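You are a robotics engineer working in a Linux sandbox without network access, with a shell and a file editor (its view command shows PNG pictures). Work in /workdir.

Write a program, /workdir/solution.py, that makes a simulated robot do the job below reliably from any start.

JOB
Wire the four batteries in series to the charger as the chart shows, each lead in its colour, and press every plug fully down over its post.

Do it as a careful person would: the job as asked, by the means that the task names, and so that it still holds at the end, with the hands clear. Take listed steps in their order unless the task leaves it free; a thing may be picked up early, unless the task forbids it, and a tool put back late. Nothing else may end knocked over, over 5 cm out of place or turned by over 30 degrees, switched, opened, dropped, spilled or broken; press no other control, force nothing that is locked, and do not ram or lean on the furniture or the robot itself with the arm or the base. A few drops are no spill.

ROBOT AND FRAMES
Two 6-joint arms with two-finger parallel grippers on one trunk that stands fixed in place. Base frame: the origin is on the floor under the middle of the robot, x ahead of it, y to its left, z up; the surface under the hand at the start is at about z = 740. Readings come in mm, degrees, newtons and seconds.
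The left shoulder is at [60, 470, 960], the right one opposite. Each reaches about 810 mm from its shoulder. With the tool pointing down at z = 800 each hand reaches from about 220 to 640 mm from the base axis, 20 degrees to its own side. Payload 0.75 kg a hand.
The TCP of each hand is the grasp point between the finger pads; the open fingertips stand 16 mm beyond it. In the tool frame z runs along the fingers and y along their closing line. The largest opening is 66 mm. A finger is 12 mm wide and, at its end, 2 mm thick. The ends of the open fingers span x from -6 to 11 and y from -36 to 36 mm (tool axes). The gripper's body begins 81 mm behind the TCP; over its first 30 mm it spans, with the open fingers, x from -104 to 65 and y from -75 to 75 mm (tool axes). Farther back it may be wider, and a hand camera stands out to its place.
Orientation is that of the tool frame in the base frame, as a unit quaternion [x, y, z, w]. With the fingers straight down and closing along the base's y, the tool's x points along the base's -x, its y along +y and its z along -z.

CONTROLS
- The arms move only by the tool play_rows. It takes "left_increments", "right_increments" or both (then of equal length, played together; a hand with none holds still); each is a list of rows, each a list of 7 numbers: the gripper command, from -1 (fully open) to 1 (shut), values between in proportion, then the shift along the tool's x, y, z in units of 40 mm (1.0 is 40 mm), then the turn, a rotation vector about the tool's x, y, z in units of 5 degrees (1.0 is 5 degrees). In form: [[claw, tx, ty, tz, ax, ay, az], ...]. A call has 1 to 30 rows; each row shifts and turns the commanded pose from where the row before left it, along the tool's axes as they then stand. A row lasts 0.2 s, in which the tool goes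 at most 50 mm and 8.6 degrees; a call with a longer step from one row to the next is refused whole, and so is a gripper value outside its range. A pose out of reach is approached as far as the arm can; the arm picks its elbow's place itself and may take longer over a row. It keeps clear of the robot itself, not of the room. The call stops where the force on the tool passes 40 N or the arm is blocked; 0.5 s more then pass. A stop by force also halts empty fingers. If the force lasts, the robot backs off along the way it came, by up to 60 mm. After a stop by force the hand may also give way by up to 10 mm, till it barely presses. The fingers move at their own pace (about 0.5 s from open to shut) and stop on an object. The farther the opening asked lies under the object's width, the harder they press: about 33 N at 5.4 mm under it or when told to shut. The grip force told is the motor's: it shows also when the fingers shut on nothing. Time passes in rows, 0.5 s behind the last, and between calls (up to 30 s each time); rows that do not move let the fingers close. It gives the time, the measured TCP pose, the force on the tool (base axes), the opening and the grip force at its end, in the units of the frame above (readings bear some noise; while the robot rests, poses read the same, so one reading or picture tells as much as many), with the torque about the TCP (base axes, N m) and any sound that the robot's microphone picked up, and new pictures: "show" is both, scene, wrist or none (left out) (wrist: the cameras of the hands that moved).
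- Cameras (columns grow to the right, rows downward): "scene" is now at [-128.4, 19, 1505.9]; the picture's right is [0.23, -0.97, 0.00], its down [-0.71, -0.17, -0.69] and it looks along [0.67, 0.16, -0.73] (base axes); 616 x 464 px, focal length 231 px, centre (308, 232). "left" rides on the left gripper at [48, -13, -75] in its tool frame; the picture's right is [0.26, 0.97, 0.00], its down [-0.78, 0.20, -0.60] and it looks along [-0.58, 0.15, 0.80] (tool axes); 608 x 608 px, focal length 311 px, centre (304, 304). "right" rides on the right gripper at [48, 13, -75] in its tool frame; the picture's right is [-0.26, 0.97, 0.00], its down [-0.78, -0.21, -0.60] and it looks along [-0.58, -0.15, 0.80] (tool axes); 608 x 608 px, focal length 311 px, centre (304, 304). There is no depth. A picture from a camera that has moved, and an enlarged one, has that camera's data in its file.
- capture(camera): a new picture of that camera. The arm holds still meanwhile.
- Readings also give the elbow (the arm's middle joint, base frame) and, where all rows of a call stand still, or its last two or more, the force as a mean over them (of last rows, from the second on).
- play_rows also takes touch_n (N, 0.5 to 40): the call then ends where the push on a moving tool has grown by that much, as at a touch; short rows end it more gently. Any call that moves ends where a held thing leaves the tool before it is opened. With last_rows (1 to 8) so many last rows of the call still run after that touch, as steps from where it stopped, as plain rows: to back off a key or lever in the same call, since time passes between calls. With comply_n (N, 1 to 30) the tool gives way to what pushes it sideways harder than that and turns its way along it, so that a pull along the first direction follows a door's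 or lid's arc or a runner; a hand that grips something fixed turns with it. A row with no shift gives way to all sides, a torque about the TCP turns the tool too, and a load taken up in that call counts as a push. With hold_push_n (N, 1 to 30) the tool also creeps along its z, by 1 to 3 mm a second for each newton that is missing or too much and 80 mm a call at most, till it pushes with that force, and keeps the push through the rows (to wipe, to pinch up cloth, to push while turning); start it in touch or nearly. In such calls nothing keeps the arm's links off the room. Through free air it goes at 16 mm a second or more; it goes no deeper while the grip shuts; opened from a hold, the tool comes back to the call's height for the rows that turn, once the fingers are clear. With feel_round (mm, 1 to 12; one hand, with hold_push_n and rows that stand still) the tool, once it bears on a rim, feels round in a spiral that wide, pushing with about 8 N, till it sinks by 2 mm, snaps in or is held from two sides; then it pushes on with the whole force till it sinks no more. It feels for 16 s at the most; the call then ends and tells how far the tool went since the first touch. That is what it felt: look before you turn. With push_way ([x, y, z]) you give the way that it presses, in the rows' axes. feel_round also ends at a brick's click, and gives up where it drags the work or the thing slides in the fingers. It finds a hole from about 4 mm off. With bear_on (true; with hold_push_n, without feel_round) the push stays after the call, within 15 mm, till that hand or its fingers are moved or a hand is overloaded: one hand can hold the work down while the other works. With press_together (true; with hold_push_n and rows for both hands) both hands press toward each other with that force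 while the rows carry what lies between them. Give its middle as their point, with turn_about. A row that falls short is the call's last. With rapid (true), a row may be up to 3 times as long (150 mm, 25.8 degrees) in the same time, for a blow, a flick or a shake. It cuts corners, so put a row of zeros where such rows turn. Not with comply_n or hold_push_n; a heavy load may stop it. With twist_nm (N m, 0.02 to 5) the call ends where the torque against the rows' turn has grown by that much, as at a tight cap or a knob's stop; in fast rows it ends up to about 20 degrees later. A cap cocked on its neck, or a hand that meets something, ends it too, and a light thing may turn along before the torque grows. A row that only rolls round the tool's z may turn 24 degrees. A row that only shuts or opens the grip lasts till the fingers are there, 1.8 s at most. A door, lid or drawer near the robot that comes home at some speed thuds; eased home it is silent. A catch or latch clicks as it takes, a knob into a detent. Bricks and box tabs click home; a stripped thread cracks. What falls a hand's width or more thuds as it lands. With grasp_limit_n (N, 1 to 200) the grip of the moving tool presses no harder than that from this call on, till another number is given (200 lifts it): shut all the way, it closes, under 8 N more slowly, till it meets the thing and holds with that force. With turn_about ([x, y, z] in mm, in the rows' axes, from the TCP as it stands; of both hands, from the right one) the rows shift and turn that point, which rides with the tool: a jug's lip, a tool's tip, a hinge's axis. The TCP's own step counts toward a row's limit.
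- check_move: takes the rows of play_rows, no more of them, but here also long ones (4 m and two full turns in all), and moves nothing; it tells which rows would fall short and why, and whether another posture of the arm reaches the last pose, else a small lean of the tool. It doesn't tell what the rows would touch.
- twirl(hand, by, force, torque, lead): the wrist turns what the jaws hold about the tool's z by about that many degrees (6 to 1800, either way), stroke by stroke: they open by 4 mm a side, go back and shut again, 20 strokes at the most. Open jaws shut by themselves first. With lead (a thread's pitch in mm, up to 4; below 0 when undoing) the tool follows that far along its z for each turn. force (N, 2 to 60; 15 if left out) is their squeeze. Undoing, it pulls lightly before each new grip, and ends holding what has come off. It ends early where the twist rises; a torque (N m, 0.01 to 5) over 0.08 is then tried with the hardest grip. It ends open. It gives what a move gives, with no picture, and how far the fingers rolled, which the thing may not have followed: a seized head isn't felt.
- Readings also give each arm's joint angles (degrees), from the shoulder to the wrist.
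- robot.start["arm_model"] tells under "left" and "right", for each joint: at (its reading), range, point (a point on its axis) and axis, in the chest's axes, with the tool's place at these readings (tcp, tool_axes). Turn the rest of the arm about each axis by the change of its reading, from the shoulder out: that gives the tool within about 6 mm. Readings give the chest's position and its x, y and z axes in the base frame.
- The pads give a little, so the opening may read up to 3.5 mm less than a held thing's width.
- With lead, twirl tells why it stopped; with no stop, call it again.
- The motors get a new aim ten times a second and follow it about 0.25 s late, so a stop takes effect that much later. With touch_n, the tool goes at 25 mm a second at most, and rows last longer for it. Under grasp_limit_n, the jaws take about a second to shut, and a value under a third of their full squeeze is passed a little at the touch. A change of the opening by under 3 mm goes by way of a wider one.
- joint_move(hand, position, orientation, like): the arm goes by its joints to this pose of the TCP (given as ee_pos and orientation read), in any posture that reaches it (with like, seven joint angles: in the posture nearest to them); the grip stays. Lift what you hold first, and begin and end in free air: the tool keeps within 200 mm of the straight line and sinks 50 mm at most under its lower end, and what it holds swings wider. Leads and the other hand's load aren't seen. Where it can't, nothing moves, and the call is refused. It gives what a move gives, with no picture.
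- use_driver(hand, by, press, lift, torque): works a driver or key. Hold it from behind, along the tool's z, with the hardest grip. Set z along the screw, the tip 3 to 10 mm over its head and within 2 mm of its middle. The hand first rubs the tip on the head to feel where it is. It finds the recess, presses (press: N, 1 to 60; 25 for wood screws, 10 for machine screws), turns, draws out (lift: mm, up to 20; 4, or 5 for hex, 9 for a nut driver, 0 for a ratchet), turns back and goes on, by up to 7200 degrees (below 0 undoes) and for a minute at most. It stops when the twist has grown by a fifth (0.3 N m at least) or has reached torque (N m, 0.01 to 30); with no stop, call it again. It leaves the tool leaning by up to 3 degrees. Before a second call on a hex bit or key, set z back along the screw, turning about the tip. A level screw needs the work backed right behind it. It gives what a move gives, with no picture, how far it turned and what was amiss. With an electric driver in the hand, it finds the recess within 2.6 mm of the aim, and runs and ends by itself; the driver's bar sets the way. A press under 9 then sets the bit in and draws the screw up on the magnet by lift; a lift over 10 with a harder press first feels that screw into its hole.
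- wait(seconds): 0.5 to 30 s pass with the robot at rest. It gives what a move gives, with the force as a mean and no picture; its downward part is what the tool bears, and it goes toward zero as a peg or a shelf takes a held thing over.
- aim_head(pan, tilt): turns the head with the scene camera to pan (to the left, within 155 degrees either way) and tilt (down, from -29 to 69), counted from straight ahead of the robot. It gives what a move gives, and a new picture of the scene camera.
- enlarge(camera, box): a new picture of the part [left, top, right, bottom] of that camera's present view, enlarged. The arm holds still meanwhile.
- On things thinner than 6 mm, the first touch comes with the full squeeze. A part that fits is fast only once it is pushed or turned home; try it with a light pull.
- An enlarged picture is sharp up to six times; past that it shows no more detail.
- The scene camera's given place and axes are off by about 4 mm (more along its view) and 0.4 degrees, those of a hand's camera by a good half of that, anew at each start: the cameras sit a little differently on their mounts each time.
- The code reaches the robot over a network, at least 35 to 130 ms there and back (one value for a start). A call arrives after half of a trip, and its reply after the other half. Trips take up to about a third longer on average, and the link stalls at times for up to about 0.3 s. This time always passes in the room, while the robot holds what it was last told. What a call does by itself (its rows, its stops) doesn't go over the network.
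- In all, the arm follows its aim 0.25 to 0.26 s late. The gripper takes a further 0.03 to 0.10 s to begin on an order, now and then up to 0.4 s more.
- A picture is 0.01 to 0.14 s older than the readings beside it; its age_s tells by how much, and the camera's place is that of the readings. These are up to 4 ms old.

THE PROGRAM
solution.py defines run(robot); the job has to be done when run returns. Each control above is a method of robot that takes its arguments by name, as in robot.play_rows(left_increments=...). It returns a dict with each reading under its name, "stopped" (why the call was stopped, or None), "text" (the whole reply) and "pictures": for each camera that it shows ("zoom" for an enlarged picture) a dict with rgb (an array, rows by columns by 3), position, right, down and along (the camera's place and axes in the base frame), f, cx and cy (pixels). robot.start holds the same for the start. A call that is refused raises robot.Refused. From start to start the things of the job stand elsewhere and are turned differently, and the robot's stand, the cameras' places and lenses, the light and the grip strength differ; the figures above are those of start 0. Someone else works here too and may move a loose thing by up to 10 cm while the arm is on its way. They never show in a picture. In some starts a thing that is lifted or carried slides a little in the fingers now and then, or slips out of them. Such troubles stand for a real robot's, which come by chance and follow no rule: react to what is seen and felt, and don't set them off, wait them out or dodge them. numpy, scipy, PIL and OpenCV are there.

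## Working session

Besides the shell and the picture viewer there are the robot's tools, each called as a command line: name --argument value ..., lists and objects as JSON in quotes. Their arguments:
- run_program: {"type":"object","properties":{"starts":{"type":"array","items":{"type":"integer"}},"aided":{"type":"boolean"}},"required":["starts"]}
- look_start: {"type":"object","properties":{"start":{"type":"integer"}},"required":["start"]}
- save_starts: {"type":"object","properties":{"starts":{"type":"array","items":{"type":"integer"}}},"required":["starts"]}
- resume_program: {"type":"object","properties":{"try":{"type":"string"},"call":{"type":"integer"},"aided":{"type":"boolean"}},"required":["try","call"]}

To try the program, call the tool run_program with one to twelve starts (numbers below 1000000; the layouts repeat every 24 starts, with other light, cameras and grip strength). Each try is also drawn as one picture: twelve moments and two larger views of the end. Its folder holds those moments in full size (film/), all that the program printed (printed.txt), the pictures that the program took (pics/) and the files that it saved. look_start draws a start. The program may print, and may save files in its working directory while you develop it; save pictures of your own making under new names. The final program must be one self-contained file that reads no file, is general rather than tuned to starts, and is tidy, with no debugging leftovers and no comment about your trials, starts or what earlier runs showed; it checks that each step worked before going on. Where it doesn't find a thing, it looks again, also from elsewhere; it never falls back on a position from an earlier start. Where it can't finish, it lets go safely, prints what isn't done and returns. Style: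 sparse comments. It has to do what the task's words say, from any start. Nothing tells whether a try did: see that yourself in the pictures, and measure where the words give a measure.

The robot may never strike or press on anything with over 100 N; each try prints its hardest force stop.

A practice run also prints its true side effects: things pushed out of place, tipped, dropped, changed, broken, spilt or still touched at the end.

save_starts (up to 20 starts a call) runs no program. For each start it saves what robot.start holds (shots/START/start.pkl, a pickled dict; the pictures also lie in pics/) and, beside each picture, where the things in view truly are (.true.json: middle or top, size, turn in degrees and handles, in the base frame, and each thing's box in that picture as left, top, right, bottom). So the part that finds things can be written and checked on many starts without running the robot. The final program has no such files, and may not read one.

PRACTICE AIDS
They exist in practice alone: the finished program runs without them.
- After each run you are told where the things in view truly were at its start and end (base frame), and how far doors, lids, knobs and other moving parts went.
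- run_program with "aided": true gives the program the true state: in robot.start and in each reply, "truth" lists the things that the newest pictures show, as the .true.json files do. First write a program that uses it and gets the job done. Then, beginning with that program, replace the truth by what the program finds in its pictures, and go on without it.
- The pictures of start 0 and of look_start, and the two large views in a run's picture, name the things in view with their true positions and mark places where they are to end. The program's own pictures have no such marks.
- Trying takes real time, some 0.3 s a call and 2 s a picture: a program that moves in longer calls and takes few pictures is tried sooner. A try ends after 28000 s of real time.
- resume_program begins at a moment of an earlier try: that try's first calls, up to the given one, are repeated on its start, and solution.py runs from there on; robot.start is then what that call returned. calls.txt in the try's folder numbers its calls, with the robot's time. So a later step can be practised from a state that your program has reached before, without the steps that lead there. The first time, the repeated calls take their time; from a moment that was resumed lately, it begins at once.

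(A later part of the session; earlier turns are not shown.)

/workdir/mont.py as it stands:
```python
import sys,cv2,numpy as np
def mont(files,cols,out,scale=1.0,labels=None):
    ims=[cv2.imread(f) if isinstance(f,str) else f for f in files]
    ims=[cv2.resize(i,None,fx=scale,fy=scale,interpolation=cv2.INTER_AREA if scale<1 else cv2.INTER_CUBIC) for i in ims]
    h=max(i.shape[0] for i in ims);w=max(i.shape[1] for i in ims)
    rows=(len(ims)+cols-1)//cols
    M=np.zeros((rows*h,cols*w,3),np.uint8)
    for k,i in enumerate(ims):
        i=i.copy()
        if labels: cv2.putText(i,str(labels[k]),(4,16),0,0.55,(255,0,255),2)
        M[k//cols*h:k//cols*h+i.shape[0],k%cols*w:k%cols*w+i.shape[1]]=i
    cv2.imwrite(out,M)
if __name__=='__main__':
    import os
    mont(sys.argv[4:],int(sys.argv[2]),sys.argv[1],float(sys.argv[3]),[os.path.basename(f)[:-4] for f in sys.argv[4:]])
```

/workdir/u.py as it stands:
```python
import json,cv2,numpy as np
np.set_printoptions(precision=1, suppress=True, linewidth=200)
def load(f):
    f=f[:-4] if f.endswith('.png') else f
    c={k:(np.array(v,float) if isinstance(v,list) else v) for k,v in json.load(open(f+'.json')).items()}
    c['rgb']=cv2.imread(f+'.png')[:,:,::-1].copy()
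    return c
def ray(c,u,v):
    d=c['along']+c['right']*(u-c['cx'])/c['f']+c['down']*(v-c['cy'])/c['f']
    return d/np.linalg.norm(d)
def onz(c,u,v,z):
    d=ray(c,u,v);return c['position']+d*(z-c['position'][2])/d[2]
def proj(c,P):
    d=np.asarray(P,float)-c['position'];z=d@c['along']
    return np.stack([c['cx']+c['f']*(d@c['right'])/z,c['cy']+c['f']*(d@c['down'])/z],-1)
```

run_program --starts '[0]' --aided true

```text
start 0: the program ran to its end; ended at 98 s after 108 calls; force stops 0; side effects: none; picture: runs/005_start0/film.png
truly, at the start (base frame, mm): red lead middle [422.0, 259.0, 746.0]; red plug middle [407.0, 364.0, 755.0], turned -85.0 degrees; red plug middle [426.0, 154.0, 755.0], turned 95.0 degrees; yellow lead middle [364.0, 142.0, 746.0]; yellow plug middle [381.0, 246.0, 755.0], turned -97.0 degrees; yellow plug middle [354.0, 37.0, 755.0], turned 82.0 degrees; yellow lead middle [409.0, -6.0, 746.0]; yellow plug middle [405.0, 99.0, 755.0], turned -90.0 degrees; yellow plug middle [405.0, -112.0, 755.0], turned 88.0 degrees; yellow lead middle [362.0, -153.0, 746.0]; yellow plug middle [402.0, -55.0, 755.0], turned -110.0 degrees; yellow plug middle [333.0, -254.0, 755.0], turned 70.0 degrees; black lead middle [372.0, -203.0, 746.0]; black plug middle [327.0, -107.0, 755.0], turned -67.0 degrees; black plug middle [408.0, -302.0, 755.0], turned 113.0 degrees
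truly, at the end (base frame, mm): red lead middle [422.0, 259.0, 746.0]; red plug middle [407.0, 364.0, 755.0], turned -85.0 degrees; red plug middle [426.0, 154.0, 755.0], turned 95.0 degrees; yellow lead middle [364.0, 142.0, 746.0]; yellow plug middle [381.0, 246.0, 755.0], turned -97.0 degrees; yellow plug middle [354.0, 37.0, 755.0], turned 82.0 degrees; yellow lead middle [409.0, -6.0, 746.0]; yellow plug middle [405.0, 99.0, 755.0], turned -90.0 degrees; yellow plug middle [405.0, -112.0, 755.0], turned 88.0 degrees; yellow lead middle [362.0, -153.0, 746.0]; yellow plug middle [402.0, -55.0, 755.0], turned -110.0 degrees; yellow plug middle [333.0, -254.0, 755.0], turned 70.0 degrees; black lead middle [372.0, -203.0, 746.0]; black plug middle [327.0, -107.0, 755.0], turned -67.0 degrees; black plug middle [408.0, -302.0, 755.0], turned 113.0 degrees
23.2 -23.3 -46.9] F [-8.1, 5.3, -0.2] w 66.3 0.0 stop None
[600. 135. 900.] left t 26.0 p [598.  136.  899.5] z [ 23.2 -23.3 -47. ] F [-11.2, 5.8, -0.4] w 66.3 0.0 stop None
     left t 31.0 p [598.9 134.6 896.4] z [ 23.  -23.3 -47. ] F [5.7, -3.2, -0.6] w 66.3 0.1 stop None
[600.  45. 900.] left t 32.6 p [598.   44.1 903.9] z [ 25.7 -25.9 -44.2] F [-13.0, 9.7, -0.7] w 66.3 0.1 stop None
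     left t 37.6 p [599.1  47.1 894.5] z [ 25.9 -25.4 -44.4] F [-0.5, 1.5, -1.6] w 66.3 0.0 stop None
[516.  45. 900.] left t 39.2 p [518.   42.8 888.2] z [ 10.6 -30.3 -47.5] F [13.0, -9.7, -2.5] w 66.3 0.0 stop None
     left t 44.2 p [515.7  46.8 901.1] z [ 11.  -30.9 -47. ] F [-2.7, 2.2, -4.1] w 66.3 0.1 stop None
[420. 150. 850.] left t 46.1 p [419.6 149.  844.5] z [ 10.4 -30.8 -47.2] F [7.8, -5.7, -5.0] w 66.3 0.1 stop None
     left t 51.1 p [420.6 148.6 852.2] z [ 11.4 -31.  -46.8] F [2.9, -2.7, -3.5] w 66.3 0.0 stop None
[ 480. -150.  960.] right t 56.8 p [ 476.3 -147.8  959. ] z [ -0.3   0.3 -57.3] F [-10.9, -7.8, -2.9] w 65.7 0.1 stop None
     right t 62.0 p [ 480.9 -151.3  959.9] z [ -0.2  -0.2 -57.3] F [-8.5, -7.3, -3.3] w 65.7 0.0 stop None
[ 540. -230.  900.] right t 64.0 p [ 537.8 -228.7  889.8] z [ 27.1  16.  -47.9] F [9.5, 5.6, -4.0] w 65.7 0.1 stop None
     right t 69.0 p [ 541.2 -230.3  902.4] z [ 28.6  16.5 -46.8] F [2.2, 0.6, -3.8] w 65.7 0.1 stop None
[ 516. -135.  900.] right t 70.5 p [ 514.9 -135.7  900. ] z [ 23.4  23.1 -47. ] F [-7.8, -5.8, 0.3] w 65.7 0.1 stop None
     right t 71.4 p [ 515.9 -135.2  899.9] z [ 23.3  23.2 -46.9] F [-8.0, -5.0, 0.2] w 65.7 0.0 stop None
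[ 600. -135.  900.] right t 72.7 p [ 597.9 -137.4  899.5] z [ 23.2  23.1 -47.1] F [-11.3, -5.7, -0.3] w 65.7 0.2 stop None
     right t 77.8 p [ 599.1 -136.   896. ] z [ 23.   22.8 -47.3] F [2.2, 2.1, -1.1] w 65.7 0.0 stop None
[600. -45. 900.] right t 79.2 p [600.  -44.8 898.4] z [ 25.6  26.1 -44.1] F [-12.4, -9.3, -0.2] w 65.7 0.1 stop None
     right t 84.2 p [598.7 -44.5 897.1] z [ 25.9  25.9 -44.1] F [0.7, -0.3, -3.9] w 65.7 0.1 stop None
[516. -45. 900.] right t 85.9 p [518.3 -44.5 884. ] z [ 10.4  30.2 -47.6] F [12.4, 9.8, -3.6] w 65.7 0.0 stop None
     right t 90.9 p [516.3 -44.9 902.1] z [ 11.6  30.8 -46.9] F [-0.9, -1.8, -3.6] w 65.7 0.1 stop None
[ 420. -150.  850.] right t 92.9 p [ 419.8 -150.6  842. ] z [ 10.5  30.6 -47.3] F [7.9, 4.6, -4.9] w 65.7 0.1 stop None
     right t 94.6 p [ 419.6 -149.9  850.5] z [ 11.3  30.8 -46.9] F [7.9, 4.3, -4.6] w 65.7 0.1 stop None
```

```bash
cd /workdir; ls runs/005_start0/ runs/005_start0/pics | grep -v json | tr '\n' ' '; python3 -c "
from mont import *
import glob
fs=sorted(glob.glob('runs/005_start0/pics/*left.png'))[1:]+sorted(glob.glob('runs/005_start0/pics/*zoom.png'))[3:]
mont([cv2.rotate(cv2.imread(f),cv2.ROTATE_180) if 'left' in f else cv2.imread(f) for f in fs],4,'viz/a.png',0.8,[f[21:] for f in fs])
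"
```

```text
runs/005_start0/: calls.txt film film.png log.pkl pics printed.txt solution.py  runs/005_start0/pics: 000_left.png 000_right.png 000_scene.png 001_scene.png 005_zoom.png 006_zoom.png 007_zoom.png 008_zoom.png 017_left.png 026_left.png 031_left.png 040_left.png 049_left.png 058_left.png 067_left.png 079_right.png 088_right.png 091_right.png 101_right.png 110_right.png 119_right.png 124_right.png 
```

View /workdir/viz/a.png

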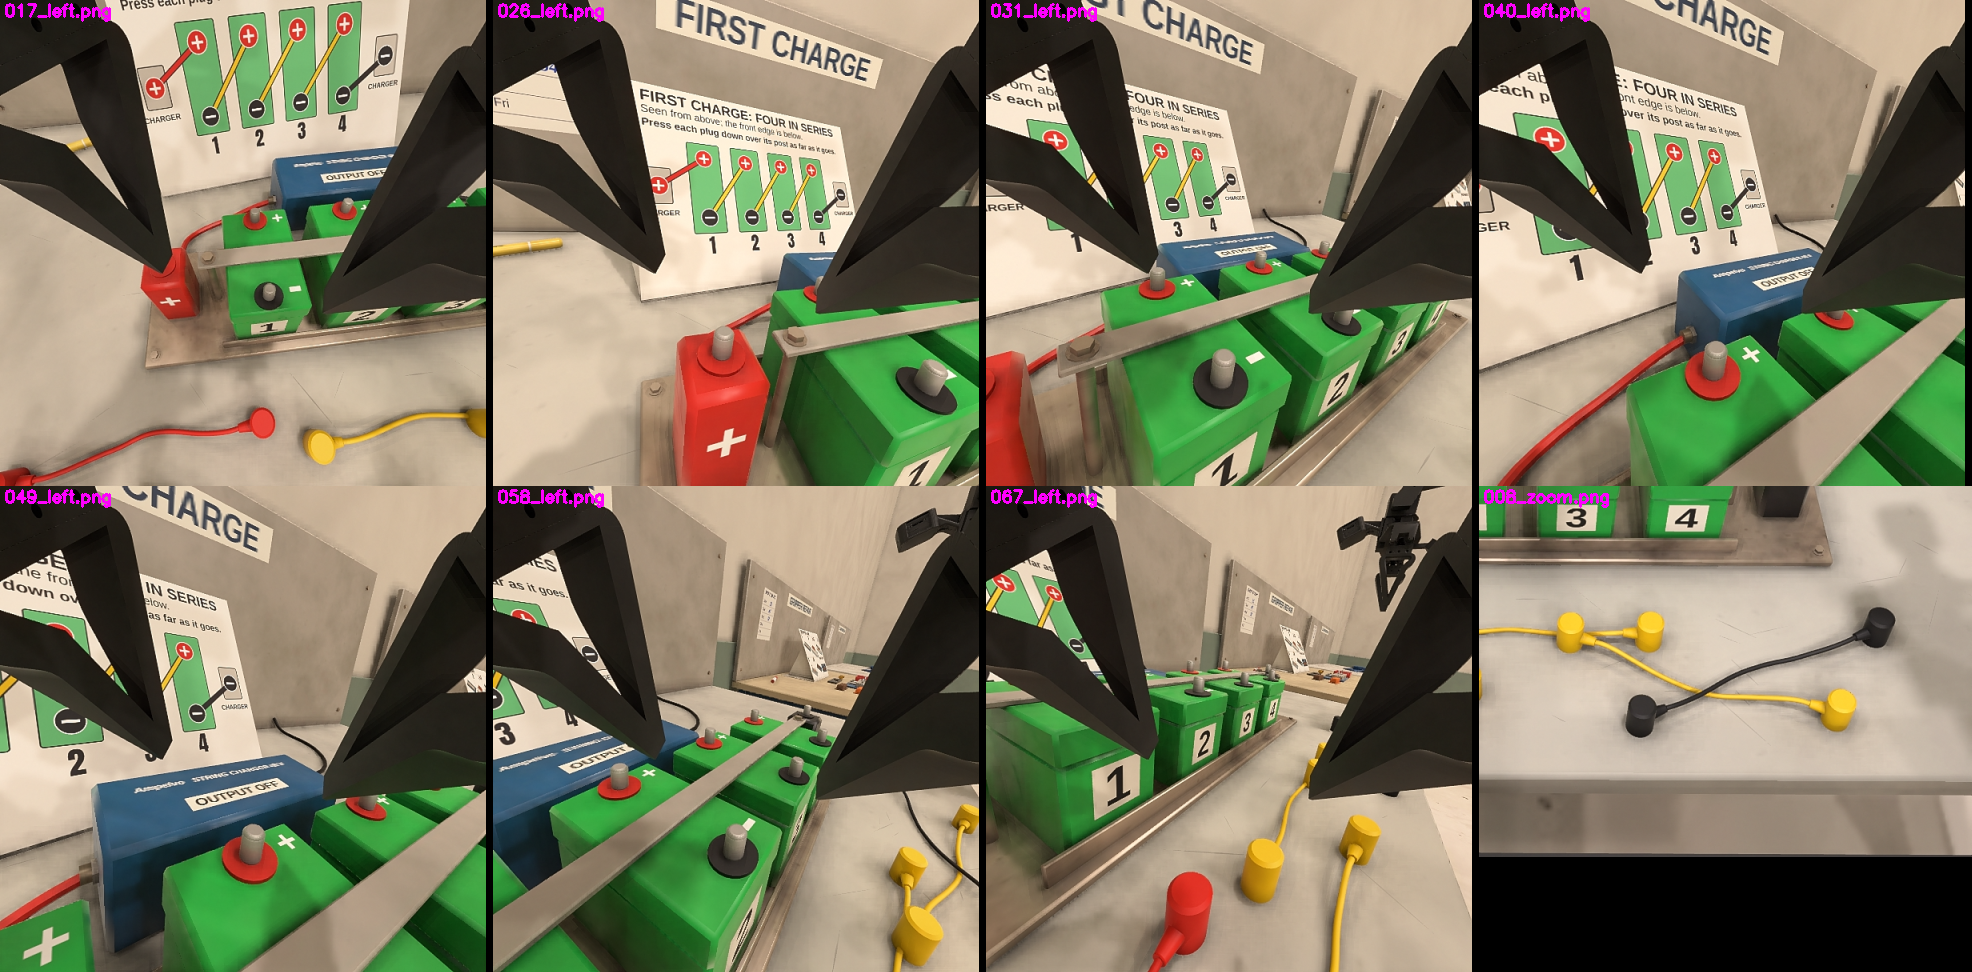

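```bash
cd /workdir; python3 -c "
from mont import *
d='runs/005_start0/pics/'
a=cv2.imread(d+'005_zoom.png');b=cv2.imread(d+'007_zoom.png')
mont([a[100:],b[100:]],1,'viz/a.png',2.2)
a=cv2.rotate(cv2.imread(d+'031_left.png'),cv2.ROTATE_180)[300:];b=cv2.rotate(cv2.imread(d+'088_right.png'),cv2.ROTATE_180)[300:]
mont([a,b],1,'viz/b.png',2.5)
"; cat runs/005_start0/pics/005_zoom.json runs/005_start0/pics/007_zoom.json
```

```text
{"position": [-127.4, 0.2, 1503.8], "right": [0.0019, -1.0, 0.0], "down": [-0.7441, -0.0014, -0.6681], "along": [0.6681, 0.0013, -0.7441], "f": 1376.1, "cx": 614.4, "cy": 428.3, "age_s": 0.036}{"position": [-127.4, 0.2, 1503.8], "right": [0.0019, -1.0, 0.0], "down": [-0.7441, -0.0014, -0.6681], "along": [0.6681, 0.0013, -0.7441], "f": 1376.1, "cx": 1.6, "cy": 428.3, "age_s": 0.048}
```

View /workdir/viz/a.png

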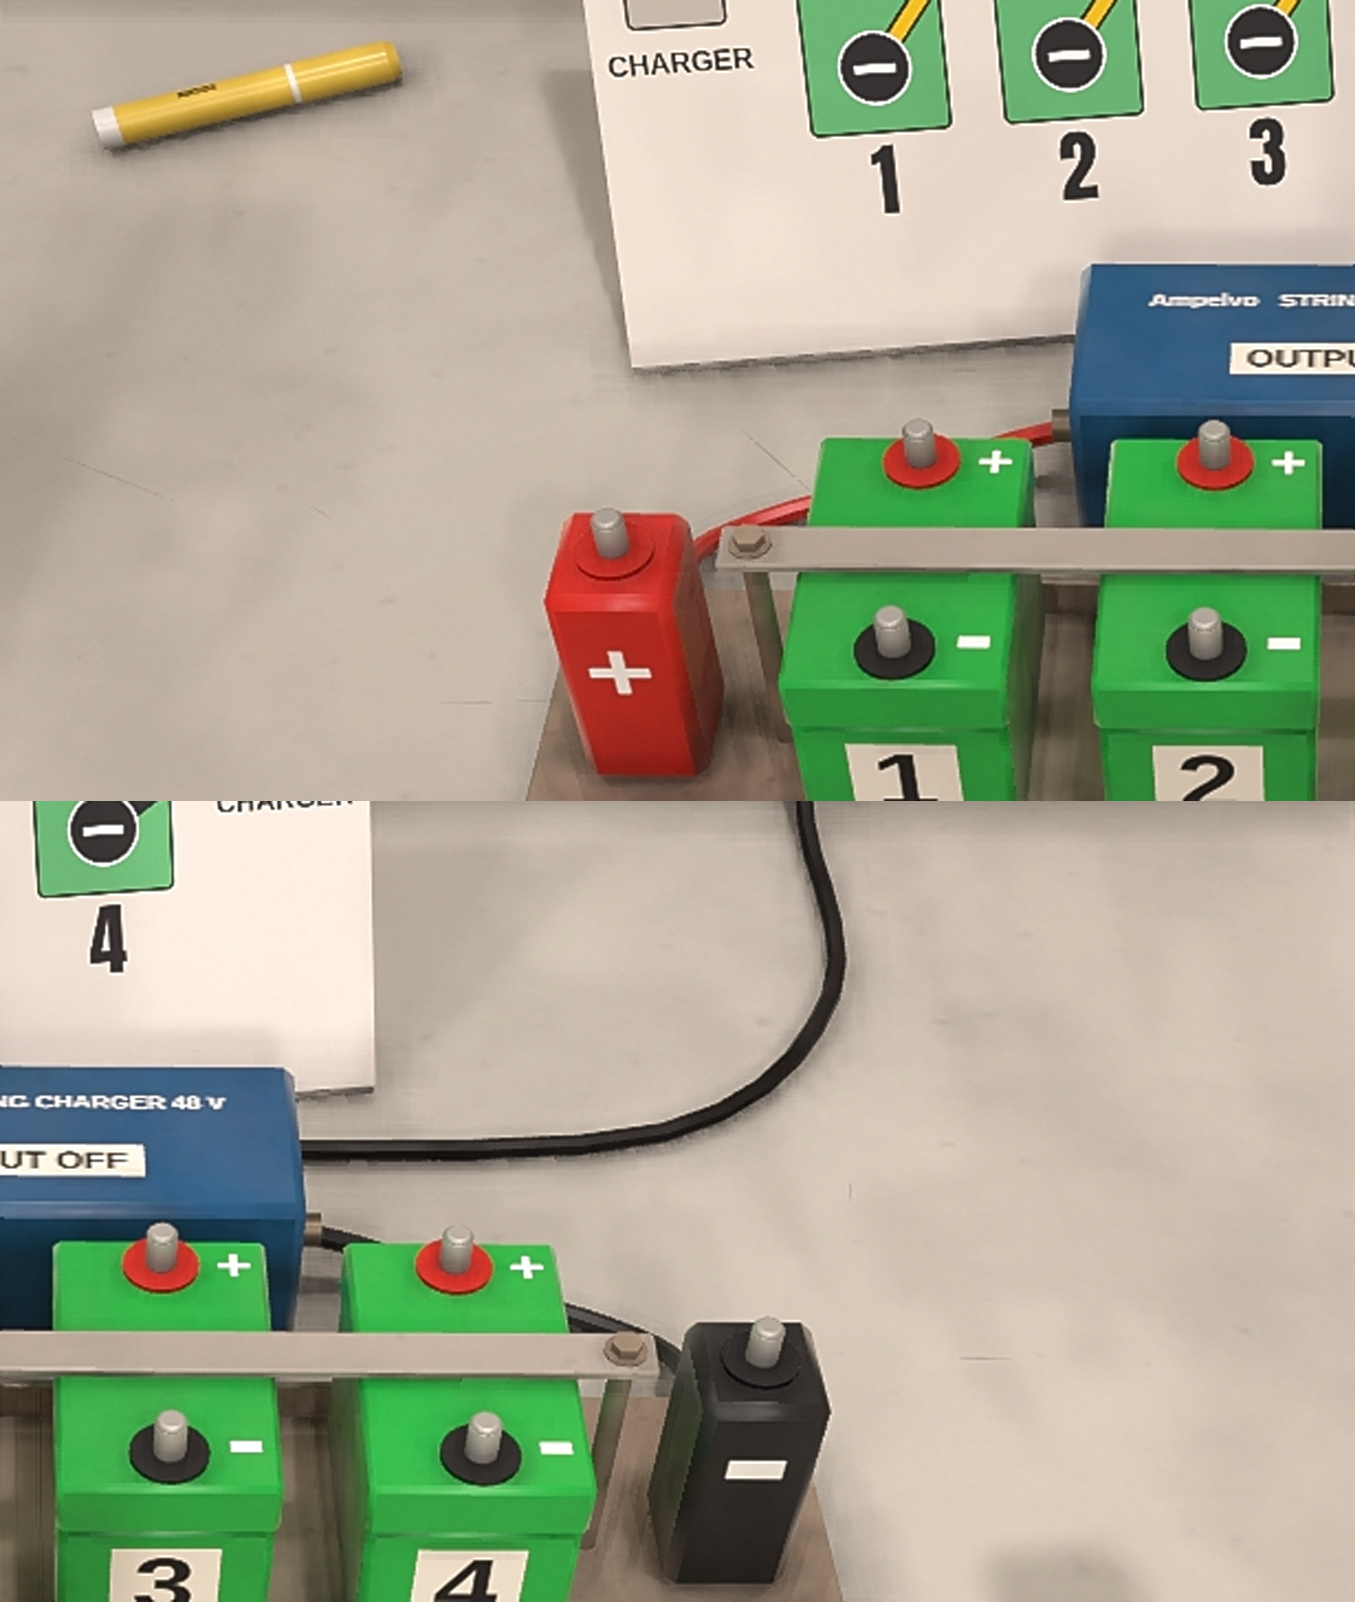

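View /workdir/viz/b.png

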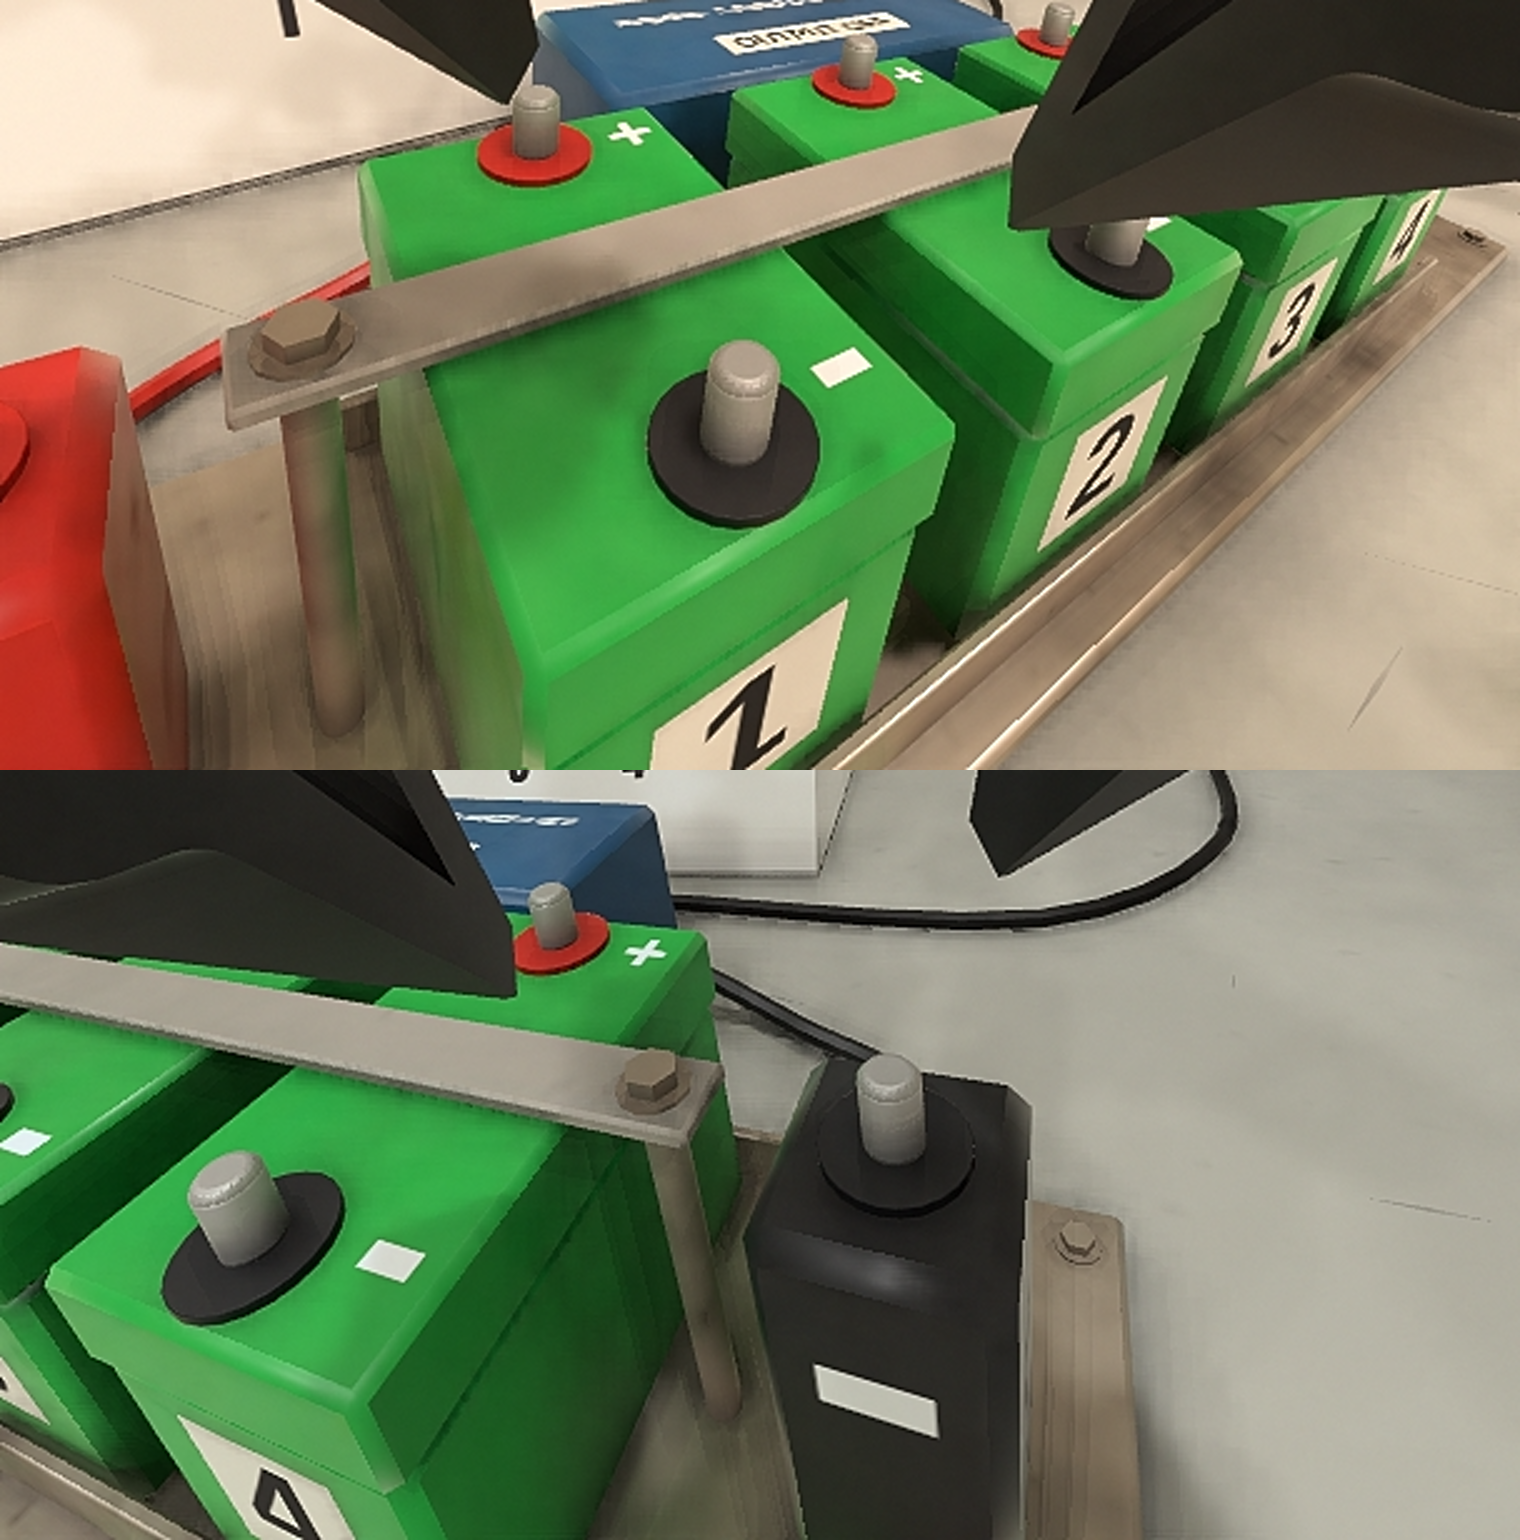

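```bash
cd /workdir; cat > vis.py <<'E'
import numpy as np, cv2
from scipy.spatial.transform import Rotation as Rot

def unit(v):
    v = np.asarray(v, float)
    return v / (np.linalg.norm(v, axis=-1, keepdims=True) + 1e-12)

def frame(R=np.eye(3), p=(0, 0, 0)):
    T = np.eye(4); T[:3, :3] = R; T[:3, 3] = p
    return T

def inv(T):
    return frame(T[:3, :3].T, -T[:3, :3].T @ T[:3, 3])

def apply(T, P):
    return np.asarray(P, float) @ T[:3, :3].T + T[:3, 3]

def ramp(x, lo, hi):
    return np.clip((x - lo) / (hi - lo), 0, 1)

def lathe(profile, n=36):
    a = np.arange(n) * 2 * np.pi / n
    return np.array([[r * np.cos(t), r * np.sin(t), z] for r, z in profile for t in a])

def box(x0, x1, y0, y1, z0, z1):
    return np.array([[x, y, z] for x in (x0, x1) for y in (y0, y1) for z in (z0, z1)], float)

class View:
    def __init__(self, pic):
        R = Rot.from_matrix(np.column_stack([pic['right'], pic['down'], pic['along']])).as_matrix()
        self.T = frame(R, pic['position'])
        self.f = float(pic['f'])
        self.c = np.array([pic['cx'], pic['cy']], float) - 0.5
        rgb = np.asarray(pic['rgb'])[:, :, :3].astype(np.float32)
        self.h, self.w = rgb.shape[:2]
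        px = rgb[::4, ::4].reshape(-1, 3)
        hi, lo = px.max(1), px.min(1)
        pale = px[(hi - lo < 0.38 * hi) & (hi > 0.55 * np.percentile(hi, 90))]
        grey = np.median(pale, 0) if len(pale) > 50 else np.full(3, 150.0)
        self.rgb = rgb / grey.astype(np.float32)
        self.maps = {}
        self.hidden = np.zeros((self.h, self.w), np.uint8)

    def project(self, P):
        Q = apply(inv(self.T), P)
        return Q[..., :2] / np.maximum(Q[..., 2:], 1.0) * self.f + self.c

    def ray(self, uv):
        d = (np.asarray(uv, float) - self.c) / self.f
        return unit(np.concatenate([d, np.ones_like(d[..., :1])], -1) @ self.T[:3, :3].T)

    def on_plane(self, uv, z):
        d = self.ray(uv)
        return self.T[:3, 3] + d * (z - self.T[2, 3]) / d[..., 2:]

    def map(self, name):
        if not self.maps:
            r, g, b = cv2.split(cv2.GaussianBlur(self.rgb, (0, 0), 0.7))
            hi = np.maximum(np.maximum(r, g), b)
            sat = (hi - np.minimum(np.minimum(r, g), b)) / (hi + 0.08)
            s = hi + 0.08
            m = self.maps
            m['green'] = ramp((g - np.maximum(r, b)) / s, 0.10, 0.30)
            m['red'] = ramp((r - np.maximum(g, b)) / s, 0.32, 0.50)
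            m['yellow'] = ramp((np.minimum(r, g) - b) / s, 0.22, 0.42) * ramp((r - g) / s, -0.15, -0.05)
            m['black'] = ramp(hi, 0.60, 0.36) * ramp(sat, 0.38, 0.22)
            m['grey'] = ramp(hi, 0.36, 0.52) * ramp(sat, 0.42, 0.22)
        return self.maps[name]

def sample(img, uv):
    uv = uv.astype(np.float32)
    return cv2.remap(img, uv[..., 0], uv[..., 1], cv2.INTER_LINEAR, borderMode=cv2.BORDER_REPLICATE)

def outline(view, P, spacing=3.0):
    """Points on the silhouette of the convex body P, and their outward normals in the picture."""
    depth = (P - view.T[:3, 3]) @ view.T[:3, 2]
    if depth.min() < 15:
        return np.zeros((0, 3)), np.zeros((0, 2))
    uv = view.project(P)
    idx = cv2.convexHull(uv.astype(np.float32), returnPoints=False)[:, 0]
    nxt = np.roll(idx, -1)
    edge = uv[nxt] - uv[idx]
    length = np.linalg.norm(edge, axis=1) + 1e-9
    ends = np.cumsum(length)
    n = int(np.clip(ends[-1] / spacing, 8, 300))
    s = (np.arange(n) + 0.5) * ends[-1] / n
    k = np.searchsorted(ends, s)
    t = (1 - (ends[k] - s) / length[k])[:, None]
    pts = P[idx[k]] * (1 - t) + P[nxt[k]] * t
    nrm = unit(edge[k][:, ::-1] * [1, -1])
    nrm *= np.sign(np.sum(nrm * (view.project(pts) - uv[idx].mean(0)), 1))[:, None]
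    return pts, nrm

def find_edges(view, uv, nrm, inside, outside, reach):
    """Offset along each normal to the nearest step from the inside colour, and its strength."""
    k = np.arange(-reach - 4, reach + 5)
    grid = uv[:, None] + k[None, :, None] * nrm[:, None]
    def sides(name):
        m = sample(view.map(name), grid)
        return (m[:, 1:-7] + m[:, 2:-6] + m[:, 3:-5]) / 3, (m[:, 5:-3] + m[:, 6:-2] + m[:, 7:-1]) / 3
    a, b = sides(inside)
    score = a - b
    if outside:
        a, b = sides(outside)
        score = np.minimum(score, b - a)
    blocked = sample(view.hidden, grid)
    score *= (blocked[:, 1:-7] == 0) & (blocked[:, 7:-1] == 0)
    off = k[4:-4]
    best = np.argmax(score * (1 - 0.4 * (off / (reach + 1)) ** 2), 1)
    rows = np.arange(len(uv))
    at = uv + off[best][:, None] * nrm
    fine = np.arange(-3, 3.01, 0.5)
    prof = sample(view.rgb, at[:, None] + fine[None, :, None] * nrm[:, None])
    step = prof[:, -1] - prof[:, 0]
    slope = np.maximum(np.einsum('nkc,nc->nk', np.diff(prof, axis=1), step), 0) ** 2 + 1e-12
    shift = slope @ (fine[:-1] + 0.25) / slope.sum(1)
    seen = (at > 4).all(1) & (at < [view.w - 5, view.h - 5]).all(1)
    return off[best] + shift, ramp(score[rows, best], 0.3, 0.6) * seen
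E
cat > t1.py <<'E'
from u import load
from vis import *
from mont import mont
ims=[]
for f in ['runs/005_start0/pics/031_left','runs/005_start0/pics/124_right','runs/005_start0/pics/088_right','shots/3/pics/000_left','shots/19/pics/000_right','shots/10/pics/000_right','shots/16/pics/000_right','shots/20/pics/000_left']:
    v=View(load(f))
    o=sum(v.map(n)[...,None]*np.array(c) for n,c in dict(green=(0,200,0),red=(0,0,255),yellow=(0,255,255),black=(200,0,0),grey=(150,150,150)).items())
    ims.append(np.clip(o,0,255).astype(np.uint8))
mont(ims,4,'viz/a.png',0.65)
E
python3 t1.py
```

```text
(no output)
```

View /workdir/viz/a.png

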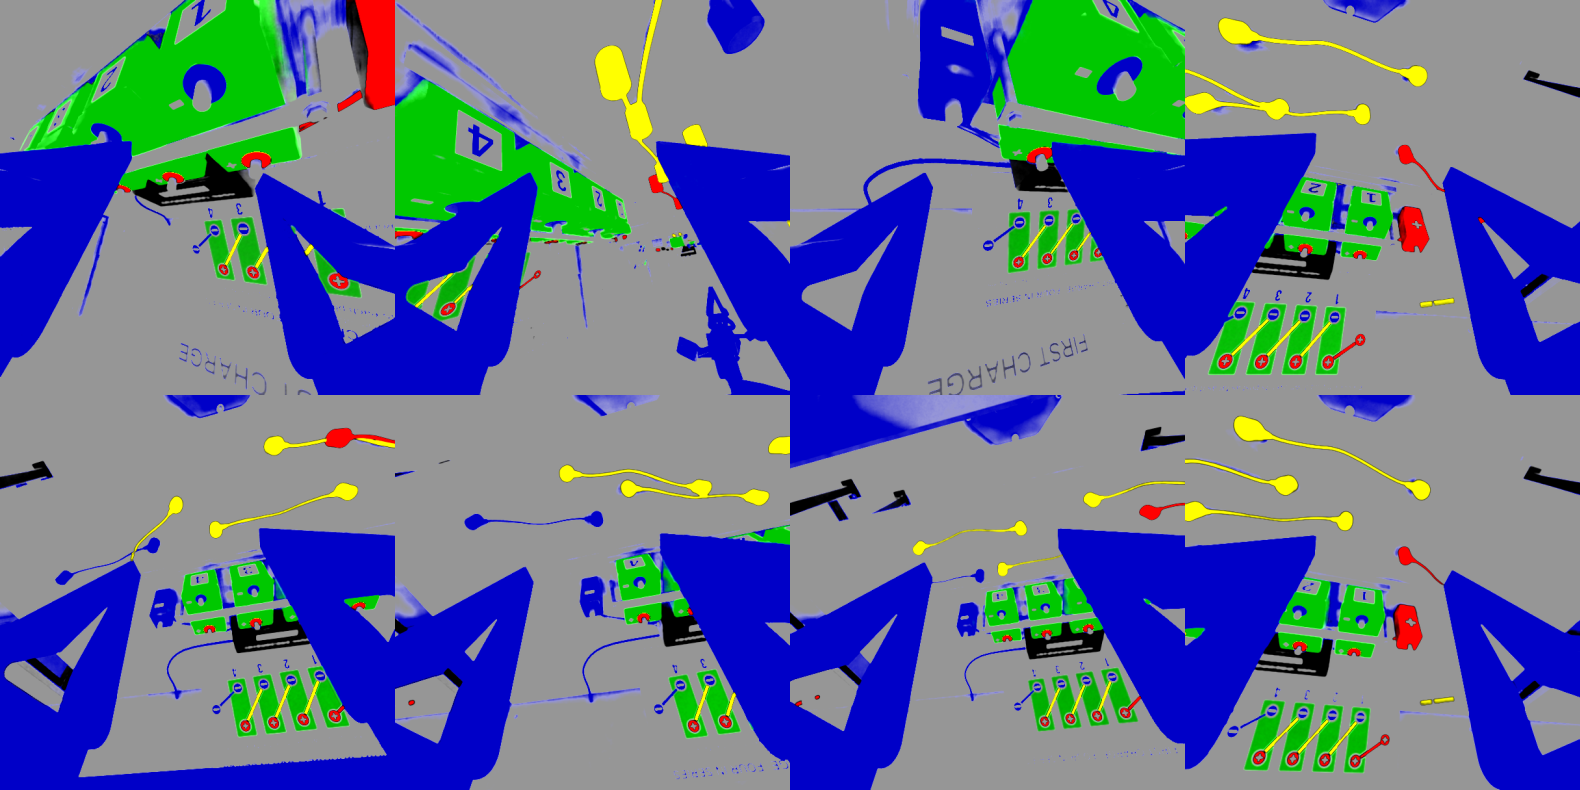

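```bash
cd /workdir; cat >> vis.py <<'E'

def fit(views, parts, T, pivot, sigma, reaches=(8, 5, 3, 2, 2), start=None):
    """Move the pose T of a model till its silhouettes lie on the edges in the pictures."""
    T0 = T.copy()
    T = T.copy() if start is None else start.copy()
    centre = apply(T0, pivot)
    prior = np.diag(1 / np.array([*sigma[:3], *np.radians(sigma[3:])]) ** 2)
    found, rms, H = [], 9.0, prior
    for reach in reaches:
        Js, es, ws, found = [], [], [], np.zeros((len(parts), 2))
        now = apply(T, pivot)
        for view in views:
            for i, (P, inside, outside) in enumerate(parts):
                pts, nrm = outline(view, apply(T, P))
                if not len(pts):
                    continue
                uv = view.project(pts)
                keep = (uv > 0).all(1) & (uv < [view.w, view.h]).all(1)
                if not keep.any():
                    continue
                pts, nrm, uv = pts[keep], nrm[keep], uv[keep]
                e, w = find_edges(view, uv, nrm, inside, outside, reach)
                q = apply(inv(view.T), pts)
                g = np.column_stack([nrm, -np.sum(nrm * q[:, :2], 1) / q[:, 2]]) * view.f / q[:, 2:]
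                g = g @ view.T[:3, :3].T
                Js.append(np.hstack([g, np.cross(pts - now, g)])); es.append(e); ws.append(w)
                found[i] += np.sum(w * (abs(e) < 1.5)), len(e)
        if not Js:
            break
        J, e, w = np.vstack(Js), np.concatenate(es), np.concatenate(ws)
        off = np.concatenate([now - centre, Rot.from_matrix(T[:3, :3] @ T0[:3, :3].T).as_rotvec()])
        d = np.zeros(6)
        for scale in (reach, reach / 2, reach / 3, reach / 4):
            wr = w / (1 + ((e - J @ d) / max(scale, 0.6)) ** 2) ** 2
            H = J.T @ (J * wr[:, None]) + prior
            d = np.linalg.solve(H, J.T @ (wr * e) - prior @ off)
        R = Rot.from_rotvec(d[3:]).as_matrix()
        T = frame(R, now + d[:3] - R @ now) @ T
        rms = np.sqrt(np.sum(wr * (e - J @ d) ** 2) / (wr.sum() + 1e-6))
    return T, found, rms, H
E
cat > dbg.py <<'E'
from vis import *
def draw(view,parts,T,scale=2,img=None,col=(255,0,255)):
    if img is None:
        img=cv2.resize(np.clip(view.rgb[:,:,::-1]*170,0,255).astype(np.uint8),None,fx=scale,fy=scale,interpolation=cv2.INTER_CUBIC)
    for P,a,b in parts:
        pts,n=outline(view,apply(T,P))
        if not len(pts): continue
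        uv=view.project(pts)
        e,w=find_edges(view,uv,n,a,b,2)
        for p,ee,ww in zip(uv,e,w):
            if abs(p).max()<2000: cv2.circle(img,tuple(np.round((p+.5)*scale-.5).astype(int)),1,(255,255,0) if ww>.5 and abs(ee)<1.5 else col,-1)
    return img
E
cat > ba.py <<'E'
from u import load
from dbg import *
from mont import mont
import glob,pickle
from scipy.optimize import least_squares
np.set_printoptions(precision=2, suppress=True, linewidth=200)
G=dict(zt=88.,dxf=-42.,dxr=42.,rc=12.5,hc=1.5,rp=5.,hp=15.5,fp=1.5,xc=-5.,yc=232.,zc=88.,bx0=-9,bx1=9.,bz=3.,mx=-41.,my=-25.,ma=3.,mb=5.,lx=-56.,lw=18.,lz0=-52.,lz1=-24.,px=42.,pa=5.5,pb=1.3,ldx=57.,ldy=35.,ldb=2.,ldh=15.)
def model(g):
    parts=[];zt=g['zt']
    post=lathe([(g['rp'],g['hc']),(g['rp'],g['hp']-g['fp']),(g['rp']-.3*g['fp'],g['hp']-.3*g['fp']),(g['rp']-g['fp'],g['hp'])],24)
    col=lathe([(g['rc'],0),(g['rc'],g['hc'])])
    for y in (142.5,47.5,-47.5,-142.5):
        for x,c in ((g['dxf'],'black'),(g['dxr'],'red')):
            parts.append((col+[x,y,zt],c,'green'))
            parts.append((post+[x,y,zt],'grey','green'))
            parts.append((post+[x,y,zt],'grey',c))
        parts.append((box(-g['ma'],g['ma'],-g['mb'],g['mb'],0,0)+[g['mx'],y+g['my'],zt],'grey','green'))
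        parts.append((box(g['lx'],g['lx'],-g['lw'],g['lw'],g['lz0'],g['lz1'])+[0,y,zt],'grey','green'))
        parts.append((box(g['bx0'],g['bx1'],-34,34,0,g['bz'])+[0,y,zt],'grey','green'))
    for s,c in ((1,'red'),(-1,'black')):
        parts.append((post+[g['xc'],s*g['yc'],g['zc']],'grey',c))
    return parts
def coarse(v,T,parts):
    sc=np.zeros((161,161),np.float32)
    for P,a,b in parts:
        pts,n=outline(v,apply(T,P),4)
        if not len(pts): continue
        uv=v.project(pts)
        A=np.pad(cv2.GaussianBlur(v.map(a),(0,0),1.5),200);B=np.pad(cv2.GaussianBlur(v.map(b),(0,0),1.5),200)
        for p,m in zip(uv,n):
            if p.min()<-80 or p.max()>680: continue
            i=np.round(p-3*m).astype(int)+120;o=np.round(p+3*m).astype(int)+120
            sc+=A[i[1]:i[1]+161,i[0]:i[0]+161]*B[o[1]:o[1]+161,o[0]:o[0]+161]
    y,x=np.unravel_index(sc.argmax(),sc.shape)
    R=Rot.from_rotvec(v.T[:3,:3]@np.array([-(y-80),x-80,0])/v.f*0.85).as_matrix()
    c=v.T[:3,3]
    return frame(R,c-R@c)@T
if __name__=='__main__':
    fs=[f for f in sorted(glob.glob('runs/005_start0/pics/*.png')) if '000' not in f and 'scene' not in f and '008' not in f and '067' not in f and '124' not in f]
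    vs=[View(load(f)) for f in fs]
    T0=frame(p=(558,-8,740))
    parts=model(G);Ts=[]
    for f,v in zip(fs,vs):
        T=coarse(v,T0,parts)
        T,fo,rms,H=fit([v],parts,T,[0,0,88],(10,10,10,3,3,3),(16,12,10,8,8,5,5,3))
        print(f[-13:],T[:3,3],Rot.from_matrix(T[:3,:3]).as_rotvec(degrees=True),fo.sum(0),rms);Ts.append(T)
    keys=[k for k in G if k not in('zt','px','pa','pb','ldx','ldy','ldb','ldh')]
    for it in range(8):
        reach=[8,6,5,4,3,3,2,2][it]
        parts=model(G);obs=[]
        Jall=[];eall=[];wall=[]
        dparts=[model({**G,k:G[k]+.05}) for k in keys]
        for vi,(v,T) in enumerate(zip(vs,Ts)):
            for pi,(P,a,b) in enumerate(parts):
                pts,n=outline(v,apply(T,P))
                if not len(pts): continue
                uv=v.project(pts);e,w=find_edges(v,uv,n,a,b,reach)
                if w.sum()<2: continue
                q=apply(inv(v.T),pts);g=np.column_stack([n,-np.sum(n*q[:,:2],1)/q[:,2]])*v.f/q[:,2:]@v.T[:3,:3].T
                J=np.zeros((len(e),len(keys)+6*len(vs)))
                J[:,len(keys)+6*vi:][:,:6]=np.hstack([g,np.cross(pts-T[:3,3],g)])
                s0=(v.project(apply(T,P))@n.T).max(0)
                for ki in range(len(keys)):
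                    J[:,ki]=((v.project(apply(T,dparts[ki][pi][0]))@n.T).max(0)-s0)/.05
                Jall.append(J);eall.append(e);wall.append(w)
        J=np.vstack(Jall);e=np.concatenate(eall);w=np.concatenate(wall);d=np.zeros(J.shape[1])
        for s in (reach,reach/2,reach/3,reach/4):
            wr=w/(1+((e-J@d)/s)**2)**2
            d=np.linalg.solve(J.T@(J*wr[:,None])+np.eye(len(d))*.05,J.T@(wr*e))
        for ki,k in enumerate(keys): G[k]+=d[ki]
        for vi in range(len(vs)):
            x=d[len(keys)+6*vi:][:6];Ts[vi]=frame(Rot.from_rotvec(x[3:]).as_matrix()@Ts[vi][:3,:3],Ts[vi][:3,3]+x[:3])
        print(np.sqrt((wr*(e-J@d)**2).sum()/wr.sum()),wr.sum())
    print({k:round(float(x),2) for k,x in G.items()})
    parts=model(G)
    for f,T in zip(fs,Ts): print(f[-13:],T[:3,3],Rot.from_matrix(T[:3,:3]).as_rotvec(degrees=True))
    pickle.dump((G,fs,Ts),open('ba.pkl','wb'))
    mont([draw(v,parts,T,1.5)[:600] for v,T in list(zip(vs,Ts))[4:12:2]],2,'viz/a.png')
E
python3 ba.py
```

```text
/005_zoom.png [547.96  -1.26 741.72] [ 0.26  0.12 -0.04] [261.83 619.  ] 0.2878630725085144
/006_zoom.png [547.9   -1.32 741.8 ] [ 0.26  0.1  -0.06] [ 518.44 1191.  ] 0.28184798615367657
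/007_zoom.png [548.19  -1.4  741.63] [ 0.29  0.06 -0.06] [259.19 619.  ] 0.280414434523832
/017_left.png [563.26 -17.95 752.65] [-1.53 -0.45  1.26] [217.32 792.  ] 0.3737541206736041
/026_left.png [569.09  -6.42 755.86] [ 0.43 -1.21  2.96] [188.71 684.  ] 0.5107283851582749
/031_left.png [563.98 -15.78 755.8 ] [-1.99 -0.76  1.54] [ 355.85 1230.  ] 0.27491654653924547
/040_left.png [570.94 -18.6  752.93] [-2.34 -5.    1.47] [293.8 684. ] 0.3189560061936458
/049_left.png [566.65 -20.37 750.56] [-2.88 -4.3   1.1 ] [280.71 599.  ] 0.3271716551310021
/058_left.png [560.15 -15.68 752.63] [-1.66 -0.23  1.68] [436.97 991.  ] 0.34802775757677656
079_right.png [574.32  -4.8  747.38] [ 0.76 -1.65 -3.6 ] [271.19 882.  ] 0.38814353719195693
088_right.png [576.34   1.12 759.15] [ 2.42 -2.2  -3.24] [209.89 730.  ] 0.35645346989450316
091_right.png [569.33  -0.26 753.93] [ 1.8  -1.63 -3.49] [ 425.32 1283.  ] 0.3352807189888024
101_right.png [578.95   4.02 748.97] [ 1.82 -6.72 -3.66] [303.74 764.  ] 0.28543958902237193
110_right.png [569.15   7.77 748.26] [ 2.68 -5.17 -3.26] [300.52 644.  ] 0.31301522410995325
119_right.png [561.19  -0.79 748.15] [ 1.18 -0.97 -4.08] [ 438.6 1031. ] 0.3083451115050076
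0.48381459870187365 5492.726245314443
0.3962216573537594 5442.26221807163
0.3633184033704844 5217.512718653998
0.3129574279642878 4997.4021370115115
0.2647293117453573 4632.018028616466
0.26769114092735763 4600.018346060439
0.20811886808355484 3984.5574301838033
0.20573154844782965 4026.99154769724
{'zt': 88.0, 'dxf': -41.68, 'dxr': 42.64, 'rc': 12.41, 'hc': 1.69, 'rp': 4.93, 'hp': 16.22, 'fp': 2.51, 'xc': 0.15, 'yc': 235.1, 'zc': 88.64, 'bx0': -6.88, 'bx1': 10.3, 'bz': 1.97, 'mx': -37.85, 'my': -23.67, 'ma': 2.32, 'mb': 4.8, 'lx': -55.07, 'lw': 17.09, 'lz0': -62.68, 'lz1': -28.04, 'px': 42.0, 'pa': 5.5, 'pb': 1.3, 'ldx': 57.0, 'ldy': 35.0, 'ldb': 2.0, 'ldh': 15.0}
/005_zoom.png [547.71  -1.24 741.42] [ 0.27  0.25 -0.03]
/006_zoom.png [547.3   -1.29 741.83] [ 0.28  0.23 -0.05]
/007_zoom.png [547.47  -1.34 741.77] [ 0.29  0.18 -0.05]
/017_left.png [564.28 -18.92 751.96] [-1.96 -0.92  1.15]
/026_left.png [565.9  -15.98 759.24] [-2.17 -1.02  1.3 ]
/031_left.png [563.3  -15.51 755.92] [-1.95 -0.65  1.57]
/040_left.png [560.15 -15.   756.42] [-1.17  0.3   1.68]
/049_left.png [555.33 -16.41 756.19] [-1.88  0.87  1.33]
/058_left.png [560.03 -16.28 752.23] [-1.81 -0.25  1.75]
079_right.png [576.41  -4.53 745.97] [ 0.86 -2.81 -3.51]
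088_right.png [575.07   0.39 758.26] [ 2.08 -1.91 -3.12]
091_right.png [568.61  -0.27 754.04] [ 1.84 -1.49 -3.48]
101_right.png [568.6    1.16 751.92] [ 0.76 -1.76 -3.82]
110_right.png [557.53   4.55 753.82] [ 1.65  0.13 -3.47]
119_right.png [560.7   -0.63 747.93] [ 1.21 -0.87 -4.04]
```

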